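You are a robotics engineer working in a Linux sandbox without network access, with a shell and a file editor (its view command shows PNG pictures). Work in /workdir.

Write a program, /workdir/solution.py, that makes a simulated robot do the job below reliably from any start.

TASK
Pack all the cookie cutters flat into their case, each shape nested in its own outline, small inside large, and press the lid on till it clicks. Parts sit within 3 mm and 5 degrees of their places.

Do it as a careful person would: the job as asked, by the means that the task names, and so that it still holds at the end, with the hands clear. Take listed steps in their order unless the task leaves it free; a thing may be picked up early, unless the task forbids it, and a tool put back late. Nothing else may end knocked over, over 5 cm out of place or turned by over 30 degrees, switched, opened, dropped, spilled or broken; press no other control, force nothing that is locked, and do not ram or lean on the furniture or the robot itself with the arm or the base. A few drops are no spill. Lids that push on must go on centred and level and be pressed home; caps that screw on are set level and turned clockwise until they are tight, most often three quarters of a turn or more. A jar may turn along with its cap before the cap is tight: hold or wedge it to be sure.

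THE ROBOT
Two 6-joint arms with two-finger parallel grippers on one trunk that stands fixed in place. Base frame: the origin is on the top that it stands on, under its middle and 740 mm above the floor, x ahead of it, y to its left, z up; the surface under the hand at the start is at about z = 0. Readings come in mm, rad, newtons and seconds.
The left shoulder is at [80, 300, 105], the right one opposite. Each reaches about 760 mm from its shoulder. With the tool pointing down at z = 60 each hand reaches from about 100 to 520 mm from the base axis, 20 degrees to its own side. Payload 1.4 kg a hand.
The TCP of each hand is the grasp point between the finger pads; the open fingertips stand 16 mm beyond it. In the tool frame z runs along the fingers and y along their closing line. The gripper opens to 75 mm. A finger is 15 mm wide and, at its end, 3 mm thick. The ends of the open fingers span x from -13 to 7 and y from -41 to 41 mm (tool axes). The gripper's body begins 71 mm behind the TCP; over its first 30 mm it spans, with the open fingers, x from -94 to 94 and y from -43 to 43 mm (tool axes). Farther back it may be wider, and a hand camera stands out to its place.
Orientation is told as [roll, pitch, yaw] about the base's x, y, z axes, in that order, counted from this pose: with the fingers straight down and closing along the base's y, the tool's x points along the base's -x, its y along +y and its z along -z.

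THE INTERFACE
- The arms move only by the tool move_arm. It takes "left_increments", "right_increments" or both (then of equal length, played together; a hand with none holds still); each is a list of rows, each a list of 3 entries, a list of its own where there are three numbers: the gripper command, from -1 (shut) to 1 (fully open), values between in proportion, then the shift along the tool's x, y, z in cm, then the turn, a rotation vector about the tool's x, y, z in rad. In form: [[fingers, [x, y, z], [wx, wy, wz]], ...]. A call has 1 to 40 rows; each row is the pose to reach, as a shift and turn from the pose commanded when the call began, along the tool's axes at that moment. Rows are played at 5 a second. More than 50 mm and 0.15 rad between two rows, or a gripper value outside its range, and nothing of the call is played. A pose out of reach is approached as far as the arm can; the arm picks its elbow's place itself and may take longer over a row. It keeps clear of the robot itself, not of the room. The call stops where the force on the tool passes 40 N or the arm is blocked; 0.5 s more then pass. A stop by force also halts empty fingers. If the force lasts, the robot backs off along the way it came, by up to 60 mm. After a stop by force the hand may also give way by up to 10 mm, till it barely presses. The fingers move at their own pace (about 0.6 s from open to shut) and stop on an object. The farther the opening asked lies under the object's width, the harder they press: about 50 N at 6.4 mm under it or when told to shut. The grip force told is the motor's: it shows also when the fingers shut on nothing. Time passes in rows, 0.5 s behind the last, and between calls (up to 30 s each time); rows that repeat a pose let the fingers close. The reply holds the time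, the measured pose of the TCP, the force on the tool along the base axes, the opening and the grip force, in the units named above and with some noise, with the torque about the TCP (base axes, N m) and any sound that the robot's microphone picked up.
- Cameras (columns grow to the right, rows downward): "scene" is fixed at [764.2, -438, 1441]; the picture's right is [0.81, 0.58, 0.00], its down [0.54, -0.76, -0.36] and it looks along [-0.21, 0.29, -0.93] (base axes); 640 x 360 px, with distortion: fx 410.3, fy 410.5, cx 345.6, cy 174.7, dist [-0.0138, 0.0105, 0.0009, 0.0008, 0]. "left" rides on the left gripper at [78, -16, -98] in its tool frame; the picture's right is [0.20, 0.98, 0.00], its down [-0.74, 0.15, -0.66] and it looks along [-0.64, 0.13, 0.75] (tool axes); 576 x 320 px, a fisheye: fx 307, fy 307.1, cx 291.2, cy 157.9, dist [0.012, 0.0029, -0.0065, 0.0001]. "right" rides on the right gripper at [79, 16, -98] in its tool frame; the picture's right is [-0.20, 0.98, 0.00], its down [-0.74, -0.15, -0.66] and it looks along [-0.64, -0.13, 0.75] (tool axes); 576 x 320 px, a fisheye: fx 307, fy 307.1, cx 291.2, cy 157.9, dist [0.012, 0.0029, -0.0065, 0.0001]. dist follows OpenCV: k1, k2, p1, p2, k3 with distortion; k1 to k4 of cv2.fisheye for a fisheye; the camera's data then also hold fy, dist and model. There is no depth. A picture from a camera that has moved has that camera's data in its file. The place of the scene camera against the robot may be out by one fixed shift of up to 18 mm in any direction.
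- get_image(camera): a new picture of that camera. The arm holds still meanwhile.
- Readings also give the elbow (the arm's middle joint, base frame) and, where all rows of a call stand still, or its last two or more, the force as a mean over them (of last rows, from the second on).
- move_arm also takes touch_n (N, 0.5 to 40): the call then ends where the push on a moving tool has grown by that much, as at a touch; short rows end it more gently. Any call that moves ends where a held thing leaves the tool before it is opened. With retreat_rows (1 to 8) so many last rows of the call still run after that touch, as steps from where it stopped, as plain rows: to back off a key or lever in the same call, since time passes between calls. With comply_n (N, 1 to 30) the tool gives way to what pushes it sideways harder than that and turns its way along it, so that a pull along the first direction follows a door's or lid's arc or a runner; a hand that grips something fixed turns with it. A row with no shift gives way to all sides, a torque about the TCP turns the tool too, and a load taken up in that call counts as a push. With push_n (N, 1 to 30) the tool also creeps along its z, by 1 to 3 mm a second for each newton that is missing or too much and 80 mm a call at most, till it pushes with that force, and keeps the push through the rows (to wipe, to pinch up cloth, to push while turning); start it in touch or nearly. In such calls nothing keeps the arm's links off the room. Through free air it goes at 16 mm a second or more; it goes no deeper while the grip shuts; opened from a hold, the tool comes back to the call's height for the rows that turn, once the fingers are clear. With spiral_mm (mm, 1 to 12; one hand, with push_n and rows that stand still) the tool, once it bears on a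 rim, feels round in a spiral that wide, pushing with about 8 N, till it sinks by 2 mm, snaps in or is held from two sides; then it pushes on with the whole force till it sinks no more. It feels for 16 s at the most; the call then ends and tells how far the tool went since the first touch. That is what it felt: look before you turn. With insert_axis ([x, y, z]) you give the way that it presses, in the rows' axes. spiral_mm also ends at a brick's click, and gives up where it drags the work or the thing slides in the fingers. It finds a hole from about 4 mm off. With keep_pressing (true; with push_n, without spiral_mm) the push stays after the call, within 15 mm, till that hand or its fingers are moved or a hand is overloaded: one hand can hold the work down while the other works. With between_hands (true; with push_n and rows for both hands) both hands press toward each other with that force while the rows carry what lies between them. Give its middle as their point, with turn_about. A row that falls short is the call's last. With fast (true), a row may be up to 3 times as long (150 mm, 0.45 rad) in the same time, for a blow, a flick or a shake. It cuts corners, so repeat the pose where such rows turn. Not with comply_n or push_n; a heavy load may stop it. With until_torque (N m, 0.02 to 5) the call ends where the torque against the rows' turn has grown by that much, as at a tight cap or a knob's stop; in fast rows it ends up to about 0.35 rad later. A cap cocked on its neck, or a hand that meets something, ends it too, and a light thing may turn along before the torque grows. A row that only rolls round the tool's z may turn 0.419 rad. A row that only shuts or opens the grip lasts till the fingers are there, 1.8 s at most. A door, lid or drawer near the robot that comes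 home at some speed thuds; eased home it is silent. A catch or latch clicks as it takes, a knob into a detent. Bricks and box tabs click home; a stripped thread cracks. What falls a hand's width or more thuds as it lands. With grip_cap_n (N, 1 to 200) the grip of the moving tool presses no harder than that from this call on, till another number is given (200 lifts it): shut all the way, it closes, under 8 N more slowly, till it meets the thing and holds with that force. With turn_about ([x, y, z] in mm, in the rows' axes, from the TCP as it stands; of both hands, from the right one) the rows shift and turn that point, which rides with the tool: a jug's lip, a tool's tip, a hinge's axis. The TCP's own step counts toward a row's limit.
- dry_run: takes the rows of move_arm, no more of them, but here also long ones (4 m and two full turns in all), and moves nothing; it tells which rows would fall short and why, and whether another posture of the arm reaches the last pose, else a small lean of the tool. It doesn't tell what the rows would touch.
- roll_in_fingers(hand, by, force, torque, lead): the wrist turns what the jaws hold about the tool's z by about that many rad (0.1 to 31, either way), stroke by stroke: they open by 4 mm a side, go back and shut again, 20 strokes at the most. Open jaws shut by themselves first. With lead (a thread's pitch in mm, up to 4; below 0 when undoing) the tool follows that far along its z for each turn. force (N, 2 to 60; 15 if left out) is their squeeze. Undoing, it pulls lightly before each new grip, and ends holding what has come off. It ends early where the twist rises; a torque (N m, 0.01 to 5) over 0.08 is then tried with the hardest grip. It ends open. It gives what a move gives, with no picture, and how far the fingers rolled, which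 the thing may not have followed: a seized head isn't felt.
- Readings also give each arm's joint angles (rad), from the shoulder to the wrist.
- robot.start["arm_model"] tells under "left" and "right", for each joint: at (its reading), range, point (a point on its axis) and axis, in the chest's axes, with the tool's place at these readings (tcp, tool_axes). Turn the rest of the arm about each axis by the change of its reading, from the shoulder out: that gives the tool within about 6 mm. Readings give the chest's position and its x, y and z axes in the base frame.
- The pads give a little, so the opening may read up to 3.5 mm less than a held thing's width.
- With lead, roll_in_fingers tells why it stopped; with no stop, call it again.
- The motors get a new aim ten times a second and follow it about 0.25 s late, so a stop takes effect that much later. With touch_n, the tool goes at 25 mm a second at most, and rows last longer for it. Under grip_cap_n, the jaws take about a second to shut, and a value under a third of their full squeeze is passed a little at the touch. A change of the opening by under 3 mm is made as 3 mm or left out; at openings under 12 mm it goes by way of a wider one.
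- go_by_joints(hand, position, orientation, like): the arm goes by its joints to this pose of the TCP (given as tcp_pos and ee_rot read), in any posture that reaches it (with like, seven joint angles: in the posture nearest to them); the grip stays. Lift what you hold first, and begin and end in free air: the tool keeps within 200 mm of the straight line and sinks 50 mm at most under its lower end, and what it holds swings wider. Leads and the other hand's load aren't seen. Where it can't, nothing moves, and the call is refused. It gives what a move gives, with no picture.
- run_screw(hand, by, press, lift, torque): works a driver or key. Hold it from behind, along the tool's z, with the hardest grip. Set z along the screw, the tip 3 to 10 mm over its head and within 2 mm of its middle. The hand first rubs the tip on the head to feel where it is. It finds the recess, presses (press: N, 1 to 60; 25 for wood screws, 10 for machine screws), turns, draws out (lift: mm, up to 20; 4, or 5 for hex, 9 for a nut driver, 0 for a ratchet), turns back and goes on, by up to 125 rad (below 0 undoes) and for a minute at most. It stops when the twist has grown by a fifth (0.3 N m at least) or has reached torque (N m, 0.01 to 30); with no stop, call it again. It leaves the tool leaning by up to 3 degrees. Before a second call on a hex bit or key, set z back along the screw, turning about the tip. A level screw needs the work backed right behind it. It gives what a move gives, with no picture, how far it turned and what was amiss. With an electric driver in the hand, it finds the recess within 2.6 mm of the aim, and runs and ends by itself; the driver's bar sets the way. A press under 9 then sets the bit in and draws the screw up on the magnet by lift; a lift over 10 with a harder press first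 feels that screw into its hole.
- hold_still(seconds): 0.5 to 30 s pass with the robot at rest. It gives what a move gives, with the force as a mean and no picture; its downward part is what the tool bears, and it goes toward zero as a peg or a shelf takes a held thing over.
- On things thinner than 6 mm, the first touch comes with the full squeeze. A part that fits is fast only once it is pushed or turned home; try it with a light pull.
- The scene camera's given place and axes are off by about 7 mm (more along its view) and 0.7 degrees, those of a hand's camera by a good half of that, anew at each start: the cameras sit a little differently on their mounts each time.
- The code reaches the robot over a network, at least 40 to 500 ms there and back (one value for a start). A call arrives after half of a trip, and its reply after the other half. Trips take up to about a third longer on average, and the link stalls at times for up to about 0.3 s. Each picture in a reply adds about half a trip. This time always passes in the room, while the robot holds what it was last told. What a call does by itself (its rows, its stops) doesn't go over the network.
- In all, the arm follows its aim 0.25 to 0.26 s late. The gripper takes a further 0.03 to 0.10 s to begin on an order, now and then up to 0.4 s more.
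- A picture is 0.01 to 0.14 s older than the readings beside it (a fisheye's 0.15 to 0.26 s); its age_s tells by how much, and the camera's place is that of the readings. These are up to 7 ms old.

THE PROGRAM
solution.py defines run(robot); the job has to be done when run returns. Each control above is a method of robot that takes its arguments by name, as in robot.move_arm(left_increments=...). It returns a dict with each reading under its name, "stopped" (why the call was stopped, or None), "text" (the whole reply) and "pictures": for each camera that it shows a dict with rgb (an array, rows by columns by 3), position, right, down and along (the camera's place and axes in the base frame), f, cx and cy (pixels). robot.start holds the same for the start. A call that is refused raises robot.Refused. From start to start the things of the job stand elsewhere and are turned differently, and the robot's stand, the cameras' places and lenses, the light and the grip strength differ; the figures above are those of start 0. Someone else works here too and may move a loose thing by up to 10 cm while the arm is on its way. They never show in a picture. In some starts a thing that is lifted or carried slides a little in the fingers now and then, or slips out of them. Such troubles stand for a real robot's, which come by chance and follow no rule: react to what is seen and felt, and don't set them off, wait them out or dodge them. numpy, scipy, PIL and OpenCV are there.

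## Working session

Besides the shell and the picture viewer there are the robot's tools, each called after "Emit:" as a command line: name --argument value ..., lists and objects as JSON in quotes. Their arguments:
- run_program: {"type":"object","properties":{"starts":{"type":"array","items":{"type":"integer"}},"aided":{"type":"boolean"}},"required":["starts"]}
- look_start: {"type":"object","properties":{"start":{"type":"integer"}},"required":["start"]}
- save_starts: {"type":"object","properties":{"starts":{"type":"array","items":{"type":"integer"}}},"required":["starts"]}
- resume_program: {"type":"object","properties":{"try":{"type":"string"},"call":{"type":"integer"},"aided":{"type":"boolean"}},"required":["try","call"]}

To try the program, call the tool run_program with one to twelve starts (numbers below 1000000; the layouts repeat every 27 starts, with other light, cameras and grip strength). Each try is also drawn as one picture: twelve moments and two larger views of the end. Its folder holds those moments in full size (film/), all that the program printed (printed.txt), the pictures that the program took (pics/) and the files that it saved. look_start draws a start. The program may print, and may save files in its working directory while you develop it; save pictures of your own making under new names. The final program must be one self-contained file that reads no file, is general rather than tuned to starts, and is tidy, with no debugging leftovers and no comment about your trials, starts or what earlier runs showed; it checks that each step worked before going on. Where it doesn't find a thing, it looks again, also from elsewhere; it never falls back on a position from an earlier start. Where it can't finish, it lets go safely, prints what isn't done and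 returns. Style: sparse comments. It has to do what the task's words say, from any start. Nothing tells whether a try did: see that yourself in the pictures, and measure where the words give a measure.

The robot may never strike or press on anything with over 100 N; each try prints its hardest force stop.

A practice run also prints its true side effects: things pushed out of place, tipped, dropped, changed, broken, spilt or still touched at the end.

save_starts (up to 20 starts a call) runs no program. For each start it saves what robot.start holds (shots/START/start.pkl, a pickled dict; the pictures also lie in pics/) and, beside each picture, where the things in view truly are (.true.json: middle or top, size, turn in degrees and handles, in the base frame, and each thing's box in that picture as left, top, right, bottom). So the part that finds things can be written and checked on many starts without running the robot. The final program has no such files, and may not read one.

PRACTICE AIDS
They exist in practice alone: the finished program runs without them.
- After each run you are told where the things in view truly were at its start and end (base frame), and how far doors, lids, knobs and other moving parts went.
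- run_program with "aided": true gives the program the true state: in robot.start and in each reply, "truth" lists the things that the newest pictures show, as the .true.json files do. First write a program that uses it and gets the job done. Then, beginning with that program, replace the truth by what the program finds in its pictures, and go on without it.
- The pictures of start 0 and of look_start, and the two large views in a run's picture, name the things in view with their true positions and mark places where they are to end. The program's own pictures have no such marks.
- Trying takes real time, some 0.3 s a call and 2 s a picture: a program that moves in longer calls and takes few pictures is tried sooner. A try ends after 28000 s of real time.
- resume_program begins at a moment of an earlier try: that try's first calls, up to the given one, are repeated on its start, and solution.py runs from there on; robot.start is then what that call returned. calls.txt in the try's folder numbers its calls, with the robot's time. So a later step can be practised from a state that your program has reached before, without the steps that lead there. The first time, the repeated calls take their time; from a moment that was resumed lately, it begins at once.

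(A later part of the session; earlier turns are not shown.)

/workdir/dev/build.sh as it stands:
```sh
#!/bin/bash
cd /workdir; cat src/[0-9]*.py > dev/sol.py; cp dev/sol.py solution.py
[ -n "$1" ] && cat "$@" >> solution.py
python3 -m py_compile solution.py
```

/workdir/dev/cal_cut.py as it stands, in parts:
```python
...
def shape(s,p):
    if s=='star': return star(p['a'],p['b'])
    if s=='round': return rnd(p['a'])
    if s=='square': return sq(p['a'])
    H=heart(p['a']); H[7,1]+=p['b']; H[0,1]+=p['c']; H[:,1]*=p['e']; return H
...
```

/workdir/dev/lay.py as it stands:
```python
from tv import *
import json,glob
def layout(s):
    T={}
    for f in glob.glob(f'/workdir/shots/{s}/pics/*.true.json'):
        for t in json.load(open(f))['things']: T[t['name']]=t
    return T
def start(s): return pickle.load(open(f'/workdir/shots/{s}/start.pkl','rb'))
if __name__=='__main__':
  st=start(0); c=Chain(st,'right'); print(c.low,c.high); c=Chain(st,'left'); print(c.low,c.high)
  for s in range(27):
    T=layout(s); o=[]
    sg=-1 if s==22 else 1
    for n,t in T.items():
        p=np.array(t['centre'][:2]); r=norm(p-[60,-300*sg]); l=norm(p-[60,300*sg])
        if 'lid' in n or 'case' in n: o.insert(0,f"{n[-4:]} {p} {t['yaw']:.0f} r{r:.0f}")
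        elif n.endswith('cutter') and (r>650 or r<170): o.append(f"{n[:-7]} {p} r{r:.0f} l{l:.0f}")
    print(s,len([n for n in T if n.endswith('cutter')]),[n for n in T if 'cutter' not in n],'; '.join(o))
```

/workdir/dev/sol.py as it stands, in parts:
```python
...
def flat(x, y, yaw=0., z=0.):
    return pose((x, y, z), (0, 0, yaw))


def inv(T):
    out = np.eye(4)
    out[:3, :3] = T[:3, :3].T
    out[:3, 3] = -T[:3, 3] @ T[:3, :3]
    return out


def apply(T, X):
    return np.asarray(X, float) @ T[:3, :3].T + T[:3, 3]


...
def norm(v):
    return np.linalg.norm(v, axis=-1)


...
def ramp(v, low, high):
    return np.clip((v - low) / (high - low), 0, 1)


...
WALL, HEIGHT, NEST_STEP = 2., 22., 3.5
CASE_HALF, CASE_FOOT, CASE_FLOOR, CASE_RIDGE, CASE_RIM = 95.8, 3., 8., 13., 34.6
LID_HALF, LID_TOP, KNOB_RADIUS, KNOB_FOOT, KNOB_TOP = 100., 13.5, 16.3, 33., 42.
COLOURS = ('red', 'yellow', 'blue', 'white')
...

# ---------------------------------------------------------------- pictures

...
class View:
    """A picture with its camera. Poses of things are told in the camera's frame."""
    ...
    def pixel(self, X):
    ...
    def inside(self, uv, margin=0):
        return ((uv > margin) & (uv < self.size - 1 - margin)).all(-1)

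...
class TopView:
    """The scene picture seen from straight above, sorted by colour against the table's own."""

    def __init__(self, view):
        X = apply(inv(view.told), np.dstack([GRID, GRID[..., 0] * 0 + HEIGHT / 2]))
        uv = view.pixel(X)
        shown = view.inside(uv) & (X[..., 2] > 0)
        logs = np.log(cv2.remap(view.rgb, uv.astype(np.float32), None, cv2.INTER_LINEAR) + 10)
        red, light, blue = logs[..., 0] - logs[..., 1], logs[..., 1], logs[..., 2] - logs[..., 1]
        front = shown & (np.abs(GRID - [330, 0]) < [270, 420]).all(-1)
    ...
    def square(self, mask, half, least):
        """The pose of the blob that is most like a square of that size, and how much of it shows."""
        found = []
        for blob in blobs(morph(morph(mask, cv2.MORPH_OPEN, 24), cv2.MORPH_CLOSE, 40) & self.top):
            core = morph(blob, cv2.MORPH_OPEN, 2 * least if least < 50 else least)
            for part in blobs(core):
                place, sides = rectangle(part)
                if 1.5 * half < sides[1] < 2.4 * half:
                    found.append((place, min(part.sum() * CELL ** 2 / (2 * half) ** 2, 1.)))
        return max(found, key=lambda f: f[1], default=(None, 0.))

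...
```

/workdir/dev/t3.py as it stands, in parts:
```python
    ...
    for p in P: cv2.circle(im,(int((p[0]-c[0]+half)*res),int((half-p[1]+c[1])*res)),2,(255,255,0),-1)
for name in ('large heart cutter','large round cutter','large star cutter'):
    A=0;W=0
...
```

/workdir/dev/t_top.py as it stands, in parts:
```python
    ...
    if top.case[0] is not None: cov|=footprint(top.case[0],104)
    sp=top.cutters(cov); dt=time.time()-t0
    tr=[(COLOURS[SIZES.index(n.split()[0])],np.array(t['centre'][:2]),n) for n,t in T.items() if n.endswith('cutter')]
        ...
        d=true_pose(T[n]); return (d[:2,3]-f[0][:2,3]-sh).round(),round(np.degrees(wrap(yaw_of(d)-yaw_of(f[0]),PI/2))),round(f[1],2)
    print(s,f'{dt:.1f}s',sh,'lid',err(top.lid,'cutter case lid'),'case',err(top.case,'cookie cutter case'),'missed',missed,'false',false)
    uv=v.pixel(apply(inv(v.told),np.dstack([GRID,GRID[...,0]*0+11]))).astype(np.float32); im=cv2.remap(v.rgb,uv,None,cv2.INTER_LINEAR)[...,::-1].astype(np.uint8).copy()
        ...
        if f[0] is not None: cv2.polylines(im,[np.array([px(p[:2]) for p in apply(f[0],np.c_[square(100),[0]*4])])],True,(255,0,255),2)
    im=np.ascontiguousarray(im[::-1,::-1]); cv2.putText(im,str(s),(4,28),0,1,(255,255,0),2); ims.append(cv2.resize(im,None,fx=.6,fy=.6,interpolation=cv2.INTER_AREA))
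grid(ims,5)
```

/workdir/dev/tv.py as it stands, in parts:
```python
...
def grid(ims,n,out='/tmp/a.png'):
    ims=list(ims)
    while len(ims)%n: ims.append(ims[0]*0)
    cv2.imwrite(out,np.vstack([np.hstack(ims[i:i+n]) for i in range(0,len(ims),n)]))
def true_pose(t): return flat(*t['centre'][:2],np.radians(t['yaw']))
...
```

```bash
cd /workdir/dev && python3 lay.py | cut -c1-420; cat ../runs/009_start0/printed.txt | tail -32
```

```text
[-2.58 -1.54  0.03 -1.54 -1.54 -2.06] [3.02 2.06 3.05 1.54 1.54 2.06]
[-3.02 -1.54  0.03 -1.54 -1.54 -2.06] [2.58 2.06 3.05 1.54 1.54 2.06]
0 13 [] case [ 438. -198.] -45 r392;  lid [ 805. -118.] 120 r767; medium square [ 106. -161.] r146 l463
1 13 [] case [ 320. -300.] -90 r260;  lid [ 590. -389.] 24 r537; medium star [ 150. -246.] r105 l553; small star [ 125. -415.] r132 l718; tiny round [ 118. -170.] r142 l474
2 13 [] case [ 438. -198.] -45 r392;  lid [ 742. -263.] 69 r683; large round [ 699. -522.] r676 l1041; medium round [ 218. -321.] r159 l641
3 13 [] case [ 438. -198.] -45 r392;  lid [ 807. -121.] 89 r768; large round [ 788. -521.] r761 l1097; medium round [ 206. -248.] r155 l567; small round [ 753. -373.] r697 l966
4 13 []  lid [ 736. -189.] -134 r685; tiny round [ 216. -278.] r158 l599
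5 12 [] case [ 368. -127.] -45 r353;  lid [721. -90.] 75 r694; medium round [ 214. -285.] r155 l605; tiny round [ 146. -239.] r105 l546; medium square [  60. -142.] r158 l442
6 13 [] case [500. -80.] 0 r492;  lid [793.  60.] 30 r817; large star [  73. -132.] r169 l432; large round [ 803. -160.] r756 l874; small round [ 741. -325.] r681 l924; large square [489. 215.] r670 l437
7 13 []  lid [ 779. -188.] -32 r728; small heart [ 646. -621.] r668 l1092; large round [ 709. -494.] r677 l1025; small square [ 181. -244.] r133 l557
8 13 [] case [ 368. -198.] -45 r324;  lid [681. -60.] -38 r666; medium round [ 182. -357.] r135 l668; small round [ 755. -249.] r697 l886; medium square [ 150. -161.] r166 l470
9 13 [] case [ 403. -163.] -45 r369;  lid [ 789. -202.] -37 r736; large square [ 227. -286.] r168 l609
10 13 [] case [ 438. -198.] -45 r392;  lid [ 791. -276.] 71 r731; large round [ 734. -546.] r717 l1082; medium square [ 143. -267.] r89 l573
11 13 [] case [ 438. -198.] -45 r392;  lid [ 781. -172.] -168 r732; tiny round [ 142. -172.] r152 l479; large square [ 762. -436.] r715 l1017; medium square [ 171. -239.] r127 l550
12 13 [] case [ 438. -198.] -45 r392;  lid [ 798. -156.] 43 r752
13 13 [] case [ 368. -127.] -45 r353;  lid [ 694. -154.] -58 r651
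14 13 [] case [ 368. -127.] -45 r353;  lid [ 685. -235.] -131 r628; small round [609.  64.] r659 l598
15 13 [] case [ 269. -297.] 135 r209;  lid [-120. -189.] -111 r211; small heart [ 130. -206.] r117 l511
16 13 [] case [ 438. -198.] -45 r392;  lid [ 761. -124.] -64 r723
17 13 [] case [ 438. -198.] -45 r392;  lid [ 702. -578.] 35 r700; small round [ 801. -358.] r743 l991; tiny round [ 138. -160.] r160 l467
18 13 [] case [ 403. -233.] -45 r349;  lid [ 733. -230.] -120 r677; small star [ 176. -198.] r154 l511
19 13 [] case [ 368. -127.] -45 r353;  lid [ 706. -102.] -140 r676; medium square [ 135. -161.] r158 l467
20 13 [] case [ 368. -127.] -45 r353;  lid [668. -44.] 7 r660; medium round [ 143. -152.] r170 l460; large square [ 210. -301.] r150 l619
21 13 [] case [ 438. -198.] -45 r392;  lid [700. -99.] -119 r671; small heart [ 778. -365.] r721 l979; large round [ 708. -479.] r672 l1013; small round [ 792. -263.] r733 l923
22 13 [] case [368. 198.] -135 r324;  lid [ 388. -206.] 71 r603; medium star [810. 399.] r757 l1025; small round [227. 273.] r169 l597
23 13 [] case [ 438. -198.] -45 r392;  lid [ 756. -276.] -28 r696
24 13 [] case [ 269. -297.] 135 r209;  lid [-115. -159.] 165 r225; small round [  33. -461.] r163 l761
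25 13 [] case [ 368. -127.] -45 r353;  lid [ 759. -208.] 85 r705
26 13 [] case [ 368. -127.] -45 r353;  lid [ 809. -181.] 135 r758
4 0.015 [-0.9 -0.2  0.   0.2  1.9 -0.3]
4 0 [-1.4  0.8 -1.1  0.5  1.2  0.2]
4 -0.03 [ 1.   0.3 -0.6  0.9  5.1  0.4]
4 -0.015 [-1.4  0.1 -0.5 -0.4 -2.7 -0.6]
4 0 [-0.  -0.9  2.  -1.3 -0.7 -0. ]
5 0.03 [-0.3  0.5 -1.8  1.9 -1.9 -3.3]
5 0.015 [-0.   0.  -0.  -0.1 -0.1  4.7]
5 0 [-0.3  0.3 -0.1 -0.4  0.2  2.2]
5 -0.03 [ 0.8  0.1 -0.1 -0.1 -0.1  2.6]
5 -0.015 [-0.5  0.1 -0.1 -0.1  0.2 -7.2]
5 0 [-0.7  0.5 -1.2  1.  -0.1 -4.9]
3 0.03 [ 0.1 -1.4  1.8  3.   0.1  0. ]
3 0.015 [-0.   0.9 -1.6  6.   0.3 -0. ]
3 0 [-0.9  0.3 -0.1  9.1 -0.8  0.5]
3 -0.03 [-0.1 -0.7 -0.3  8.7 -0.1 -0.1]
3 -0.015 [2.1 0.2 0.3 8.2 0.  0. ]
3 0 [ 0.4  0.6 -1.2 10.1  0.3 -0.7]
go None 0.24 [ 2.9 -5.9 -6.7 10.6  2.3  3.3]
see thing 0.92 205 [ -4.1 -23.   -4.8   9.7   6.6  -0.2]
   state [ -1.8  -9.9 -13.8 -38.2 -27.   16.2  12.7 -34.6  26.3] [3.3 0.4 1.3] [0.5 2.9 0.3]
go None 0.1 [ -1.3   0.7 -21.    8.7   2.4   1.7]
see thing 0.4 96 [ -1.2   1.5   2.7 -21.4   2.9  -5.4]
MARGIN -0.05004034026038624 [ 241.4 1299.2  260.1  838.4   27.   -16.2]
MARGIN -0.05010667014517868 [ 241.4 1308.8  260.   879.    27.   -16.2]
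24 [ 701.3 -142.4   33.4] [1.9, 0.8, 4.0] None
16 [ 703.7 -141.7   38.7] [-3.2, -1.7, 5.5] None
8 [ 706.2 -140.9   63.4] [-3.8, -1.7, 11.8] None
666.2555401135313 [ 688.3 -147.1    4.4] [1.9, 0.9, 3.3] None
636.2555401135313 [ 692.9 -143.1   55.5] [-11.4, -2.0, -0.1] stopped in row 5 (right hand): the force on the tool passed its limit at 40 N (the readings are from after the stop); the commanded pose is now the measured one
go None 0.14 [  0.   -2.3  -5.1 -13.7  -6.4  -3.3]
see thing 0.91 210 [ 1.9  1.2 -3.  11.1 -1.2  2.3]
   state [ -1.7  -8.9 -16.5 -41.  -27.2  17.5  11.3 -35.   23.7] [3.4 0.4 0.9] [0.5 2.4 0.4]
```

View /workdir/runs/009_start0/film.png

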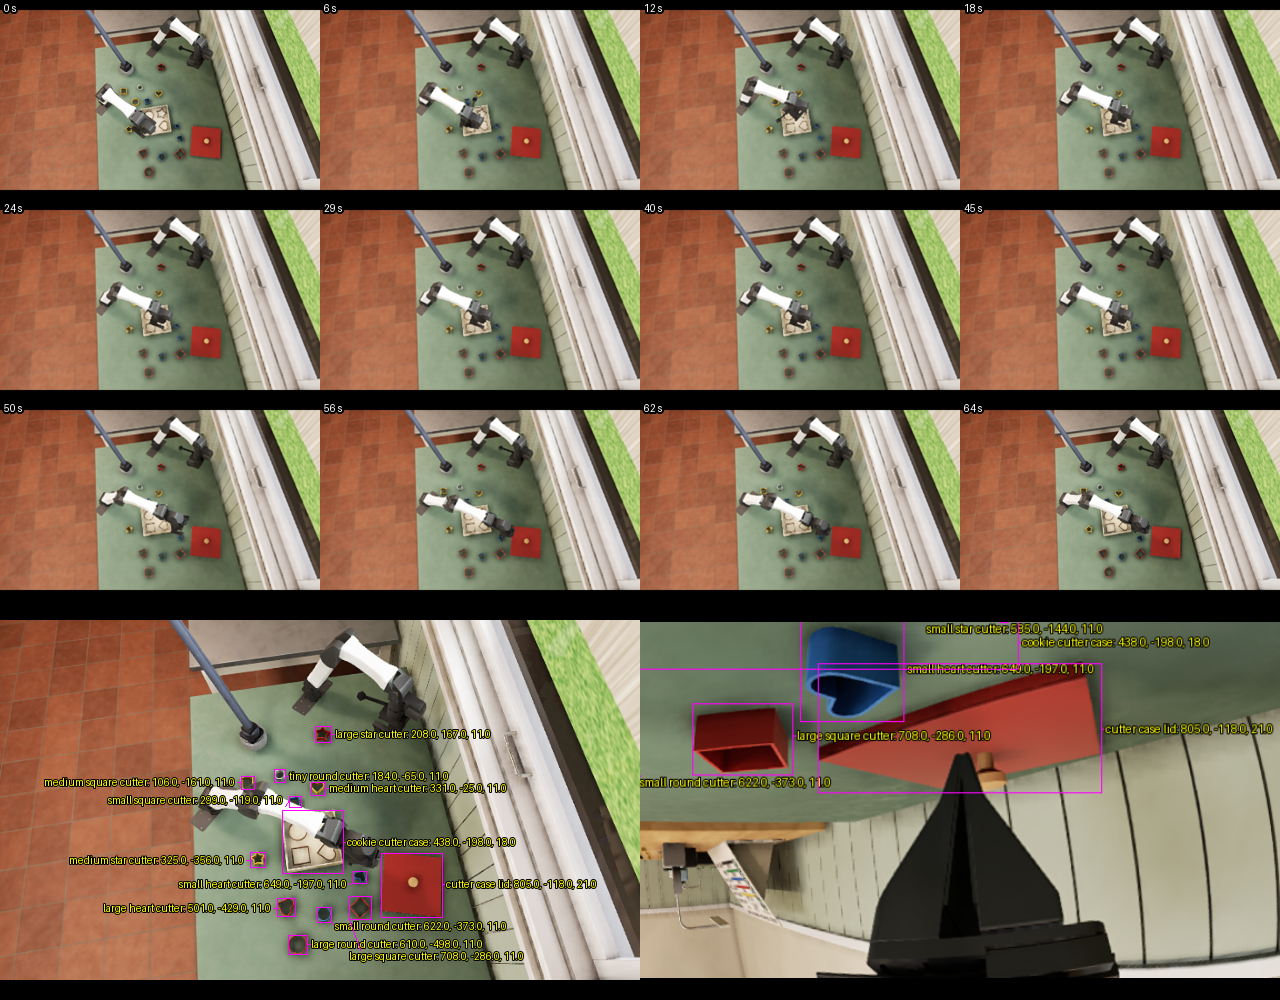

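```bash
cd /workdir/dev && cat > t13.py <<'E'
from lay import *
ims=[]
for s in (0,2,4,7,11,13,14,16,18,15,24,22):
    st=start(s); T=layout(s); v=View(st['pictures']['scene'])
    row=[]
    for n in ('tiny round cutter','medium round cutter','medium star cutter','small star cutter','large star cutter'):
        if n not in T: row.append(np.zeros((120,120,3),np.uint8)); continue
        c=np.array(T[n]['centre']); g=np.stack(np.meshgrid(np.arange(-60,60.),np.arange(-60,60.),indexing='ij'),-1)+c[:2]
        uv=v.pixel(apply(inv(v.told),np.dstack([g,g[...,0]*0+11]))).astype(np.float32)
        row.append(cv2.remap(v.rgb,uv,None,cv2.INTER_CUBIC)[...,::-1].clip(0,255).astype(np.uint8))
    im=np.hstack(row); cv2.putText(im,str(s),(2,14),0,.5,(255,255,0),1); ims.append(im)
grid(ims,2)
for s in range(27):
    T=layout(s); sg=-1 if s==22 else 1
    P={n:np.array(t['centre'][:2]) for n,t in T.items() if n.endswith('cutter')}
    R={n:max(T[n]['size'][:2])/2 for n in P}
    g=sorted((norm(P[a]-P[b])-R[a]-R[b]) for a in P for b in P if a<b)
    az=[np.degrees(np.arctan2((p[1]+300*sg)*sg,p[0]-60)) for p in P.values()]
    c=T.get('cookie cutter case'); gc=None
    if c: gc=min(np.abs(apply(inv(true_pose(c)),np.r_[P[n],0])[:2]).max()-96-R[n] for n in P)
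    print(s,np.round(g[:3]),'az',round(min(az)),round(max(az)),'case gap',gc and round(gc))
E
python3 t13.py
```

```text
0 [43. 44. 55.] az -20 72 case gap 28
1 [38. 46. 57.] az -61 66 case gap 42
2 [51. 58. 64.] az -35 66 case gap 34
3 [33. 41. 44.] az -41 76 case gap 22
4 [30. 52. 54.] az -41 68 case gap None
5 [34. 36. 39.] az -34 90 case gap 70
6 [28. 45. 46.] az -17 86 case gap 28
7 [45. 58. 59.] az -42 79 case gap None
8 [32. 32. 32.] az -25 75 case gap 28
9 [29. 46. 50.] az -24 84 case gap 30
10 [30. 32. 39.] az -27 67 case gap 22
11 [32. 59. 70.] az -35 73 case gap 26
12 [31. 35. 40.] az -12 87 case gap 31
13 [28. 43. 51.] az -19 75 case gap 38
14 [33. 53. 53.] az -29 102 case gap 37
15 [34. 42. 61.] az -52 84 case gap 32
16 [29. 38. 60.] az -35 77 case gap 29
17 [38. 39. 52.] az -26 83 case gap 23
18 [36. 58. 68.] az -43 82 case gap 31
19 [38. 39. 49.] az -19 87 case gap 23
20 [34. 36. 38.] az -18 83 case gap 22
21 [53. 53. 58.] az -32 90 case gap 36
22 [56. 57. 59.] az -44 82 case gap 26
23 [45. 45. 51.] az -27 82 case gap 44
24 [45. 48. 53.] az -100 70 case gap 32
25 [39. 44. 56.] az -18 82 case gap 21
26 [51. 53. 62.] az -24 80 case gap 32
```

View /tmp/a.png

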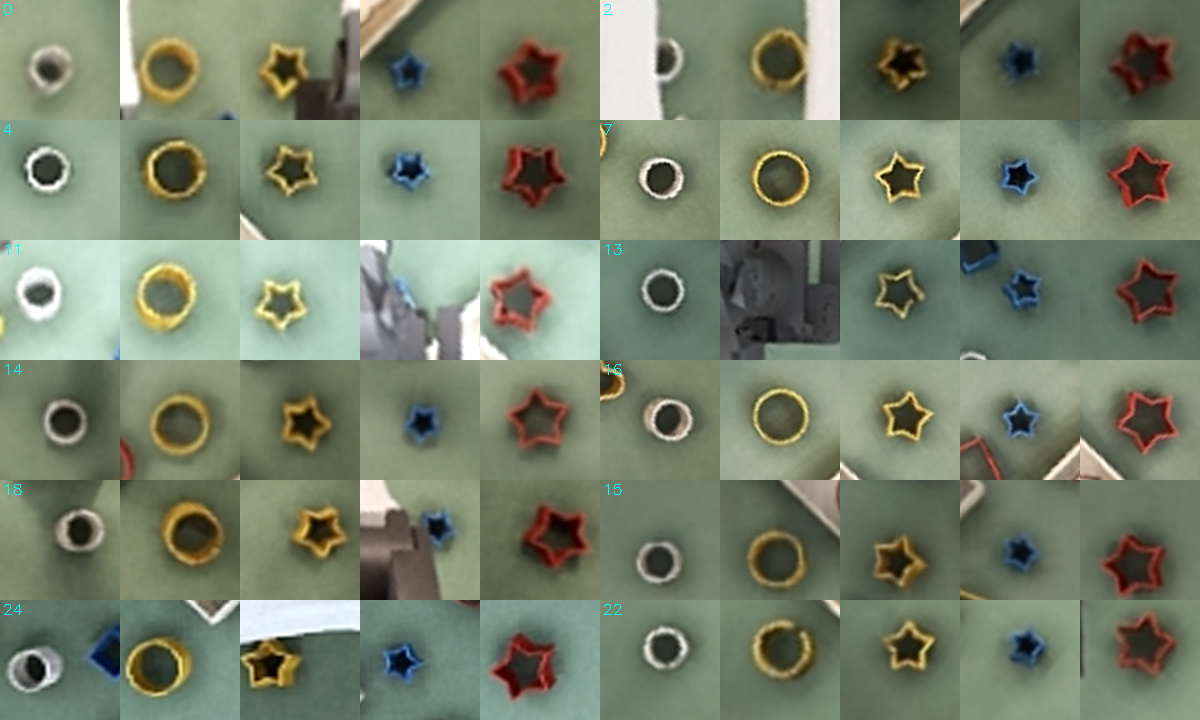

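```bash
cd /workdir && cat > src/60_table.py <<'E'
# ---------------------------------------------------------------- the scene picture

CELL = 3.
GRID = np.stack(np.meshgrid(np.arange(-420, 1020, CELL), np.arange(-900, 900, CELL), indexing='ij'), -1)


def disc(size):
    return cv2.getStructuringElement(cv2.MORPH_ELLIPSE, (int(size / CELL) | 1,) * 2)


def morph(mask, operation, size):
    return cv2.morphologyEx(mask.astype(np.uint8), operation, disc(size)) > 0


def ring_mean(image, inner, outer):
    span = np.arange(-(outer // CELL), outer // CELL + 1) * CELL
    radius = np.hypot(span, span[:, None])
    kernel = ((radius >= inner) & (radius <= outer)).astype(np.float32)
    return cv2.filter2D(image.astype(np.float32), -1, kernel / kernel.sum())


def blobs(mask):
    count, labels = cv2.connectedComponents(mask.astype(np.uint8))
    return [labels == k for k in range(1, count)]


def cell(xy):
    return tuple(np.moveaxis(np.clip((xy - GRID[0, 0]) / CELL + .5, 0, np.array(GRID.shape[:2]) - 1).astype(int), -1, 0))


class TopView:
    """The scene picture seen from straight above, sorted by colour against the table's own."""

    def __init__(self, view):
        X = apply(inv(view.told), np.dstack([GRID, GRID[..., 0] * 0 + HEIGHT / 2]))
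        uv = view.pixel(X)
        shown = view.inside(uv) & (X[..., 2] > 0)
        logs = np.log(cv2.remap(view.rgb, uv.astype(np.float32), None, cv2.INTER_LINEAR) + 10)
        tones = np.dstack([logs[..., 0] - logs[..., 1], logs[..., 1], logs[..., 2] - logs[..., 1]])
        front = shown & (np.abs(GRID - [330, 0]) < [270, 420]).all(-1)
        front &= tones @ [2, 0, 1] < np.percentile(tones[front] @ [2, 0, 1], 55)
        tones -= np.median(tones[front], axis=0)
        plain = shown & (np.abs(tones[..., 0]) < .11) & (np.abs(tones[..., 2]) < .15)
        main = morph(morph(plain & (tones[..., 0] < .085), cv2.MORPH_OPEN, 30), cv2.MORPH_CLOSE, 110)
        hull = cv2.convexHull(cv2.findNonZero(np.uint8(max(blobs(main), key=np.sum))))
        self.top = cv2.fillConvexPoly(np.zeros(main.shape, np.uint8), hull, 1) > 0
        weight = (plain & self.top).astype(np.float32)[..., None] + 1e-4
        tones -= cv2.blur(tones * weight, (51, 51)) / cv2.blur(weight, (51, 51))[..., None]
        red, light, blue = np.moveaxis(tones * shown[..., None], -1, 0)
        self.bare = shown & self.top & (np.abs(red) < .08) & (np.abs(blue) < .1) & (np.abs(light + .1) < .3)
        self.light = light
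        self.inks = {'red': ramp(red, .15, .35) * ramp(blue, -.12, 0) * ramp(red - blue, .05, .15),
                     'yellow': ramp(-blue, .08, .25) * ramp(red, .03, .12),
                     'blue': ramp(blue, .12, .3) * ramp(-red, -.15, -.05),
                     'white': ramp(light + red, .08, .25) * ramp(red, .02, .07) * ramp(blue, -.1, -.02)}
        lid = (self.inks['red'] > .5) & (light < .1)
        self.lid = self.find_square(lid | (red > .45), LID_HALF, 90)
        pale = (red > .12) & (red < .5) & (light > -.05)
        self.case = self.find_square(morph(pale, cv2.MORPH_CLOSE, 24), CASE_HALF, 100)

    def find_square(self, mask, half, least):
        """The pose of the blob that is most like a square of that size, and how much of it shows."""
        found = []
        for blob in blobs(morph(morph(mask, cv2.MORPH_OPEN, 24), cv2.MORPH_CLOSE, 40) & self.top):
            for part in blobs(morph(blob, cv2.MORPH_OPEN, least)):
                (x, y), sides, angle = cv2.minAreaRect(GRID[part].astype(np.float32))
                if 1.5 * half < max(sides) < 2.4 * half:
                    found.append((flat(x, y, np.radians(angle)), part.sum() * CELL ** 2 / (2 * half) ** 2))
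        return max(found, key=lambda f: f[1], default=(None, 0.))

    def cutters(self, covered):
        """Level and place of each coloured ring outside the covered area."""
        free = morph(self.top, cv2.MORPH_ERODE, 50) & ~covered & (norm(GRID) > 60)
        around, found = ring_mean(self.bare, 40, 52), []
        for level, colour in enumerate(COLOURS):
            ink = self.inks[colour] * ~covered
            score = ring_mean(ink, 0, 36 - 4 * level) - ring_mean(ink, 42 - 4 * level, 54 - 4 * level)
            score = cv2.GaussianBlur(score, (0, 0), 2)
            ok = free & (score > .08) & (score == cv2.dilate(score, disc(80))) & (around > .3)
            if colour == 'white':
                ok &= (around > .6) & (ring_mean(self.light, 14, 21) > ring_mean(self.light, 0, 8) + .1)
            found += [(level, xy) for xy in GRID[ok] if all(norm(xy - other) > 40 for _, other in found)]
        return found


def footprint(place, half):
    return np.abs((GRID - place[:2, 3]) @ place[:2, :2]).max(-1) < half


E
dev/build.sh; cd dev; sed -i 's/sp=top.cutters(cov);/sp=[(COLOURS[l],q) for l,q in top.cutters(cov)];/' t_top.py; python3 t_top.py
```

```text
0 0.5s [-13.  13.] lid (array([-3., -3.]), 0, np.float64(1.06)) case (array([-19., -24.]), -3, np.float64(0.61)) missed [] false [('red', array([ 78., 228.])), ('blue', array([-60.,  24.])), ('blue', array([ 153., -255.]))]
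1 0.3s [ 8. -2.] lid (array([-6., -3.]), -1, np.float64(1.04)) case None missed [] false [('red', array([ 237., -351.])), ('red', array([ 237., -231.])), ('red', array([ 318., -360.])), ('red', array([ 381., -228.])), ('blue', array([-75.,  54.]))]
2 0.3s [-2.  0.] lid (array([0., 3.]), 1, np.float64(1.03)) case (array([ -3., -57.]), -36, np.float64(0.4)) missed ['tiny round'] false [('red', array([  12., -231.])), ('red', array([ 69., 240.])), ('red', array([ 402., -327.])), ('red', array([ 546., -201.])), ('blue', array([-198.,   96.])), ('blue', array([-66.,  42.]))]
3 0.3s [-7. -3.] lid None case (array([-1.,  0.]), 0, np.float64(0.94)) missed [] false [('red', array([ 744., -186.])), ('red', array([747., -42.])), ('red', array([ 855., -810.])), ('red', array([ 888., -189.])), ('red', array([891., -45.])), ('red', array([ 939., -711.])), ('blue', array([-138.,   -3.])), ('blue', array([-69.,   0.]))]
4 0.3s [ 5. 10.] lid (array([-3.,  1.]), 1, np.float64(1.07)) case ('x', np.float64(1.01)) missed [] false [('blue', array([-132.,   42.])), ('blue', array([-69.,  21.]))]
5 0.4s [1.5 2.5] lid (array([-2., -7.]), -1, np.float64(1.06)) case (array([-3., -1.]), 0, np.float64(1.01)) missed [] false [('yellow', array([216.,  18.])), ('blue', array([-297.,  -12.])), ('blue', array([-213.,   -9.])), ('blue', array([-87.,  -6.]))]
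6 0.3s [  5. -14.] lid (array([-5., -4.]), 0, np.float64(1.04)) case None missed [] false [('red', array([  45., -222.])), ('red', array([ 429., -138.])), ('red', array([573.,  -3.]))]
7 0.3s [ 1. -2.] lid (array([-2., -2.]), 0, np.float64(1.04)) case None missed [] false [('red', array([ 342., -183.])), ('red', array([ 459., -288.])), ('red', array([528., 360.])), ('red', array([ 537., -201.]))]
8 0.3s [-4. -5.] lid (array([-9., -3.]), 0, np.float64(1.08)) case (array([-11., -38.]), 0, np.float64(0.45)) missed ['small heart'] false [('red', array([ 60., 249.])), ('blue', array([-270.,  117.])), ('blue', array([-75.,  48.])), ('blue', array([ 522., -279.])), ('white', array([ 246., -192.]))]
9 0.4s [14.  1.] lid (array([ 3., -7.]), 0, np.float64(0.99)) case (array([-2.,  0.]), 0, np.float64(0.95)) missed [] false [('blue', array([-240.,  -48.])), ('blue', array([-132.,  -30.])), ('blue', array([-66., -18.]))]
10 0.4s [-14.  -6.] lid (array([-1., -3.]), -1, np.float64(1.0)) case (array([-3., -1.]), 0, np.float64(0.99)) missed ['large square'] false [('red', array([ 873., -777.])), ('blue', array([-234.,  -36.])), ('blue', array([-144.,  -21.])), ('blue', array([-66.,  -9.]))]
11 0.4s [ 0. 23.] lid (array([-10.,  -0.]), 0, np.float64(0.74)) case (array([ 1., -0.]), 0, np.float64(0.86)) missed ['small star'] false [('red', array([ 882., -900.])), ('yellow', array([ 846., -858.])), ('blue', array([-189.,   12.])), ('blue', array([-90.,   0.]))]
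12 0.3s [ 9. 10.] lid (array([-5., -6.]), -2, np.float64(1.03)) case (array([-1.,  4.]), 0, np.float64(0.99)) missed [] false [('red', array([ 51., 231.])), ('red', array([ 858., -804.])), ('blue', array([-93., -30.]))]
13 0.4s [ 8. -2.] lid (array([-2.,  6.]), 1, np.float64(1.03)) case (array([3., 6.]), 0, np.float64(1.02)) missed ['medium round'] false [('yellow', array([ 738., -780.])), ('blue', array([-333.,    9.])), ('blue', array([-75.,   6.]))]
14 0.6s [-3. -3.] lid (array([-6., -2.]), 0, np.float64(1.06)) case None missed [] false [('red', array([ 474., -129.])), ('red', array([ 813., -735.])), ('blue', array([-150.,   30.])), ('blue', array([ 624., -456.]))]
15 0.4s [-19.   1.] lid (array([4., 6.]), 0, np.float64(1.03)) case (array([4., 4.]), 0, np.float64(1.05)) missed [] false [('red', array([ 225., -726.])), ('blue', array([-333.,   45.])), ('blue', array([-150.,   18.])), ('blue', array([  99., -750.]))]
16 0.3s [ 1. -2.] lid (array([-3., -3.]), -1, np.float64(1.03)) case None missed [] false [('red', array([ 540., -201.])), ('blue', array([-57.,  39.])), ('white', array([438., -78.]))]
17 0.4s [12. -1.] lid (array([-6.,  5.]), -1, np.float64(1.02)) case (array([-16., -18.]), -9, np.float64(0.75)) missed [] false [('red', array([381., 372.])), ('blue', array([-189.,   51.])), ('blue', array([-123.,   36.])), ('blue', array([ 159., -261.])), ('blue', array([ 249., -255.]))]
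18 0.4s [ 11. -14.] lid (array([-0.,  6.]), 1, np.float64(0.94)) case None missed [] false [('red', array([ 402., -126.])), ('yellow', array([ 783., -840.])), ('blue', array([-138.,  132.])), ('blue', array([-45.,  66.]))]
19 0.4s [-10.  12.] lid (array([-3., -2.]), 0, np.float64(1.1)) case (array([-7.,  3.]), 0, np.float64(1.03)) missed ['large round', 'large square'] false [('red', array([ 753., -798.])), ('yellow', array([ 822., -726.])), ('yellow', array([ 855., -687.])), ('yellow', array([ 948., -597.])), ('yellow', array([1017., -540.])), ('blue', array([-201., -132.])), ('blue', array([ 717., -474.]))]
20 0.4s [ 12. -17.] lid (array([-6.,  1.]), 0, np.float64(0.95)) case (array([-0., -4.]), 0, np.float64(0.94)) missed ['large square'] false [('red', array([ 195., -309.])), ('red', array([423., 399.])), ('blue', array([-99.,  57.])), ('blue', array([ 252., -237.]))]
21 0.7s [-10.   4.] lid (array([-4., -5.]), -1, np.float64(1.06)) case (array([2., 3.]), 0, np.float64(0.91)) missed [] false [('red', array([ 855., -831.])), ('yellow', array([ 792., -900.])), ('blue', array([-231.,    6.])), ('blue', array([-135.,    0.])), ('blue', array([-75.,   0.]))]
22 0.5s [11. -5.] lid (array([-3.,  2.]), -1, np.float64(1.06)) case None missed [] false [('red', array([ 51., 357.])), ('red', array([276., 162.])), ('red', array([351., 102.])), ('red', array([354., 300.])), ('red', array([441., 180.])), ('blue', array([-255., -132.])), ('blue', array([-192., -102.])), ('blue', array([-75., -45.]))]
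23 0.4s [-11.  14.] lid (array([-7.,  3.]), 0, np.float64(1.05)) case (array([-2.,  5.]), 0, np.float64(0.94)) missed [] false [('red', array([ 75., 231.]))]
24 0.5s [-4. 21.] lid (array([5., 2.]), 0, np.float64(1.0)) case (array([1., 5.]), 0, np.float64(1.08)) missed [] false [('blue', array([-420., -222.])), ('blue', array([-342., -111.])), ('blue', array([-252.,  -90.])), ('blue', array([-102.,  -51.]))]
25 0.3s [-9. -4.] lid (array([-4.,  4.]), 0, np.float64(0.89)) case (array([0., 0.]), 0, np.float64(0.99)) missed ['large heart'] false [('red', array([ 90., 450.]))]
26 0.4s [1. 6.] lid (array([-2.,  5.]), 0, np.float64(1.05)) case (array([4., 2.]), 0, np.float64(1.01)) missed ['small heart'] false [('red', array([ 894., -618.])), ('yellow', array([ 825., -714.])), ('blue', array([-333.,   24.])), ('blue', array([-255.,   18.])), ('blue', array([-189.,   15.])), ('blue', array([-117.,    9.])), ('blue', array([-72.,   6.])), ('blue', array([384., 492.]))]
```

```bash
cd /workdir/dev; sed -i 's/fx=.6,fy=.6/fx=.8,fy=.8/; s/grid(ims,5)/grid(ims,3)/' t_top.py; python3 t_top.py 1 3 6 14 16 19 15 24 25 >/dev/null
```

```text
(no output)
```

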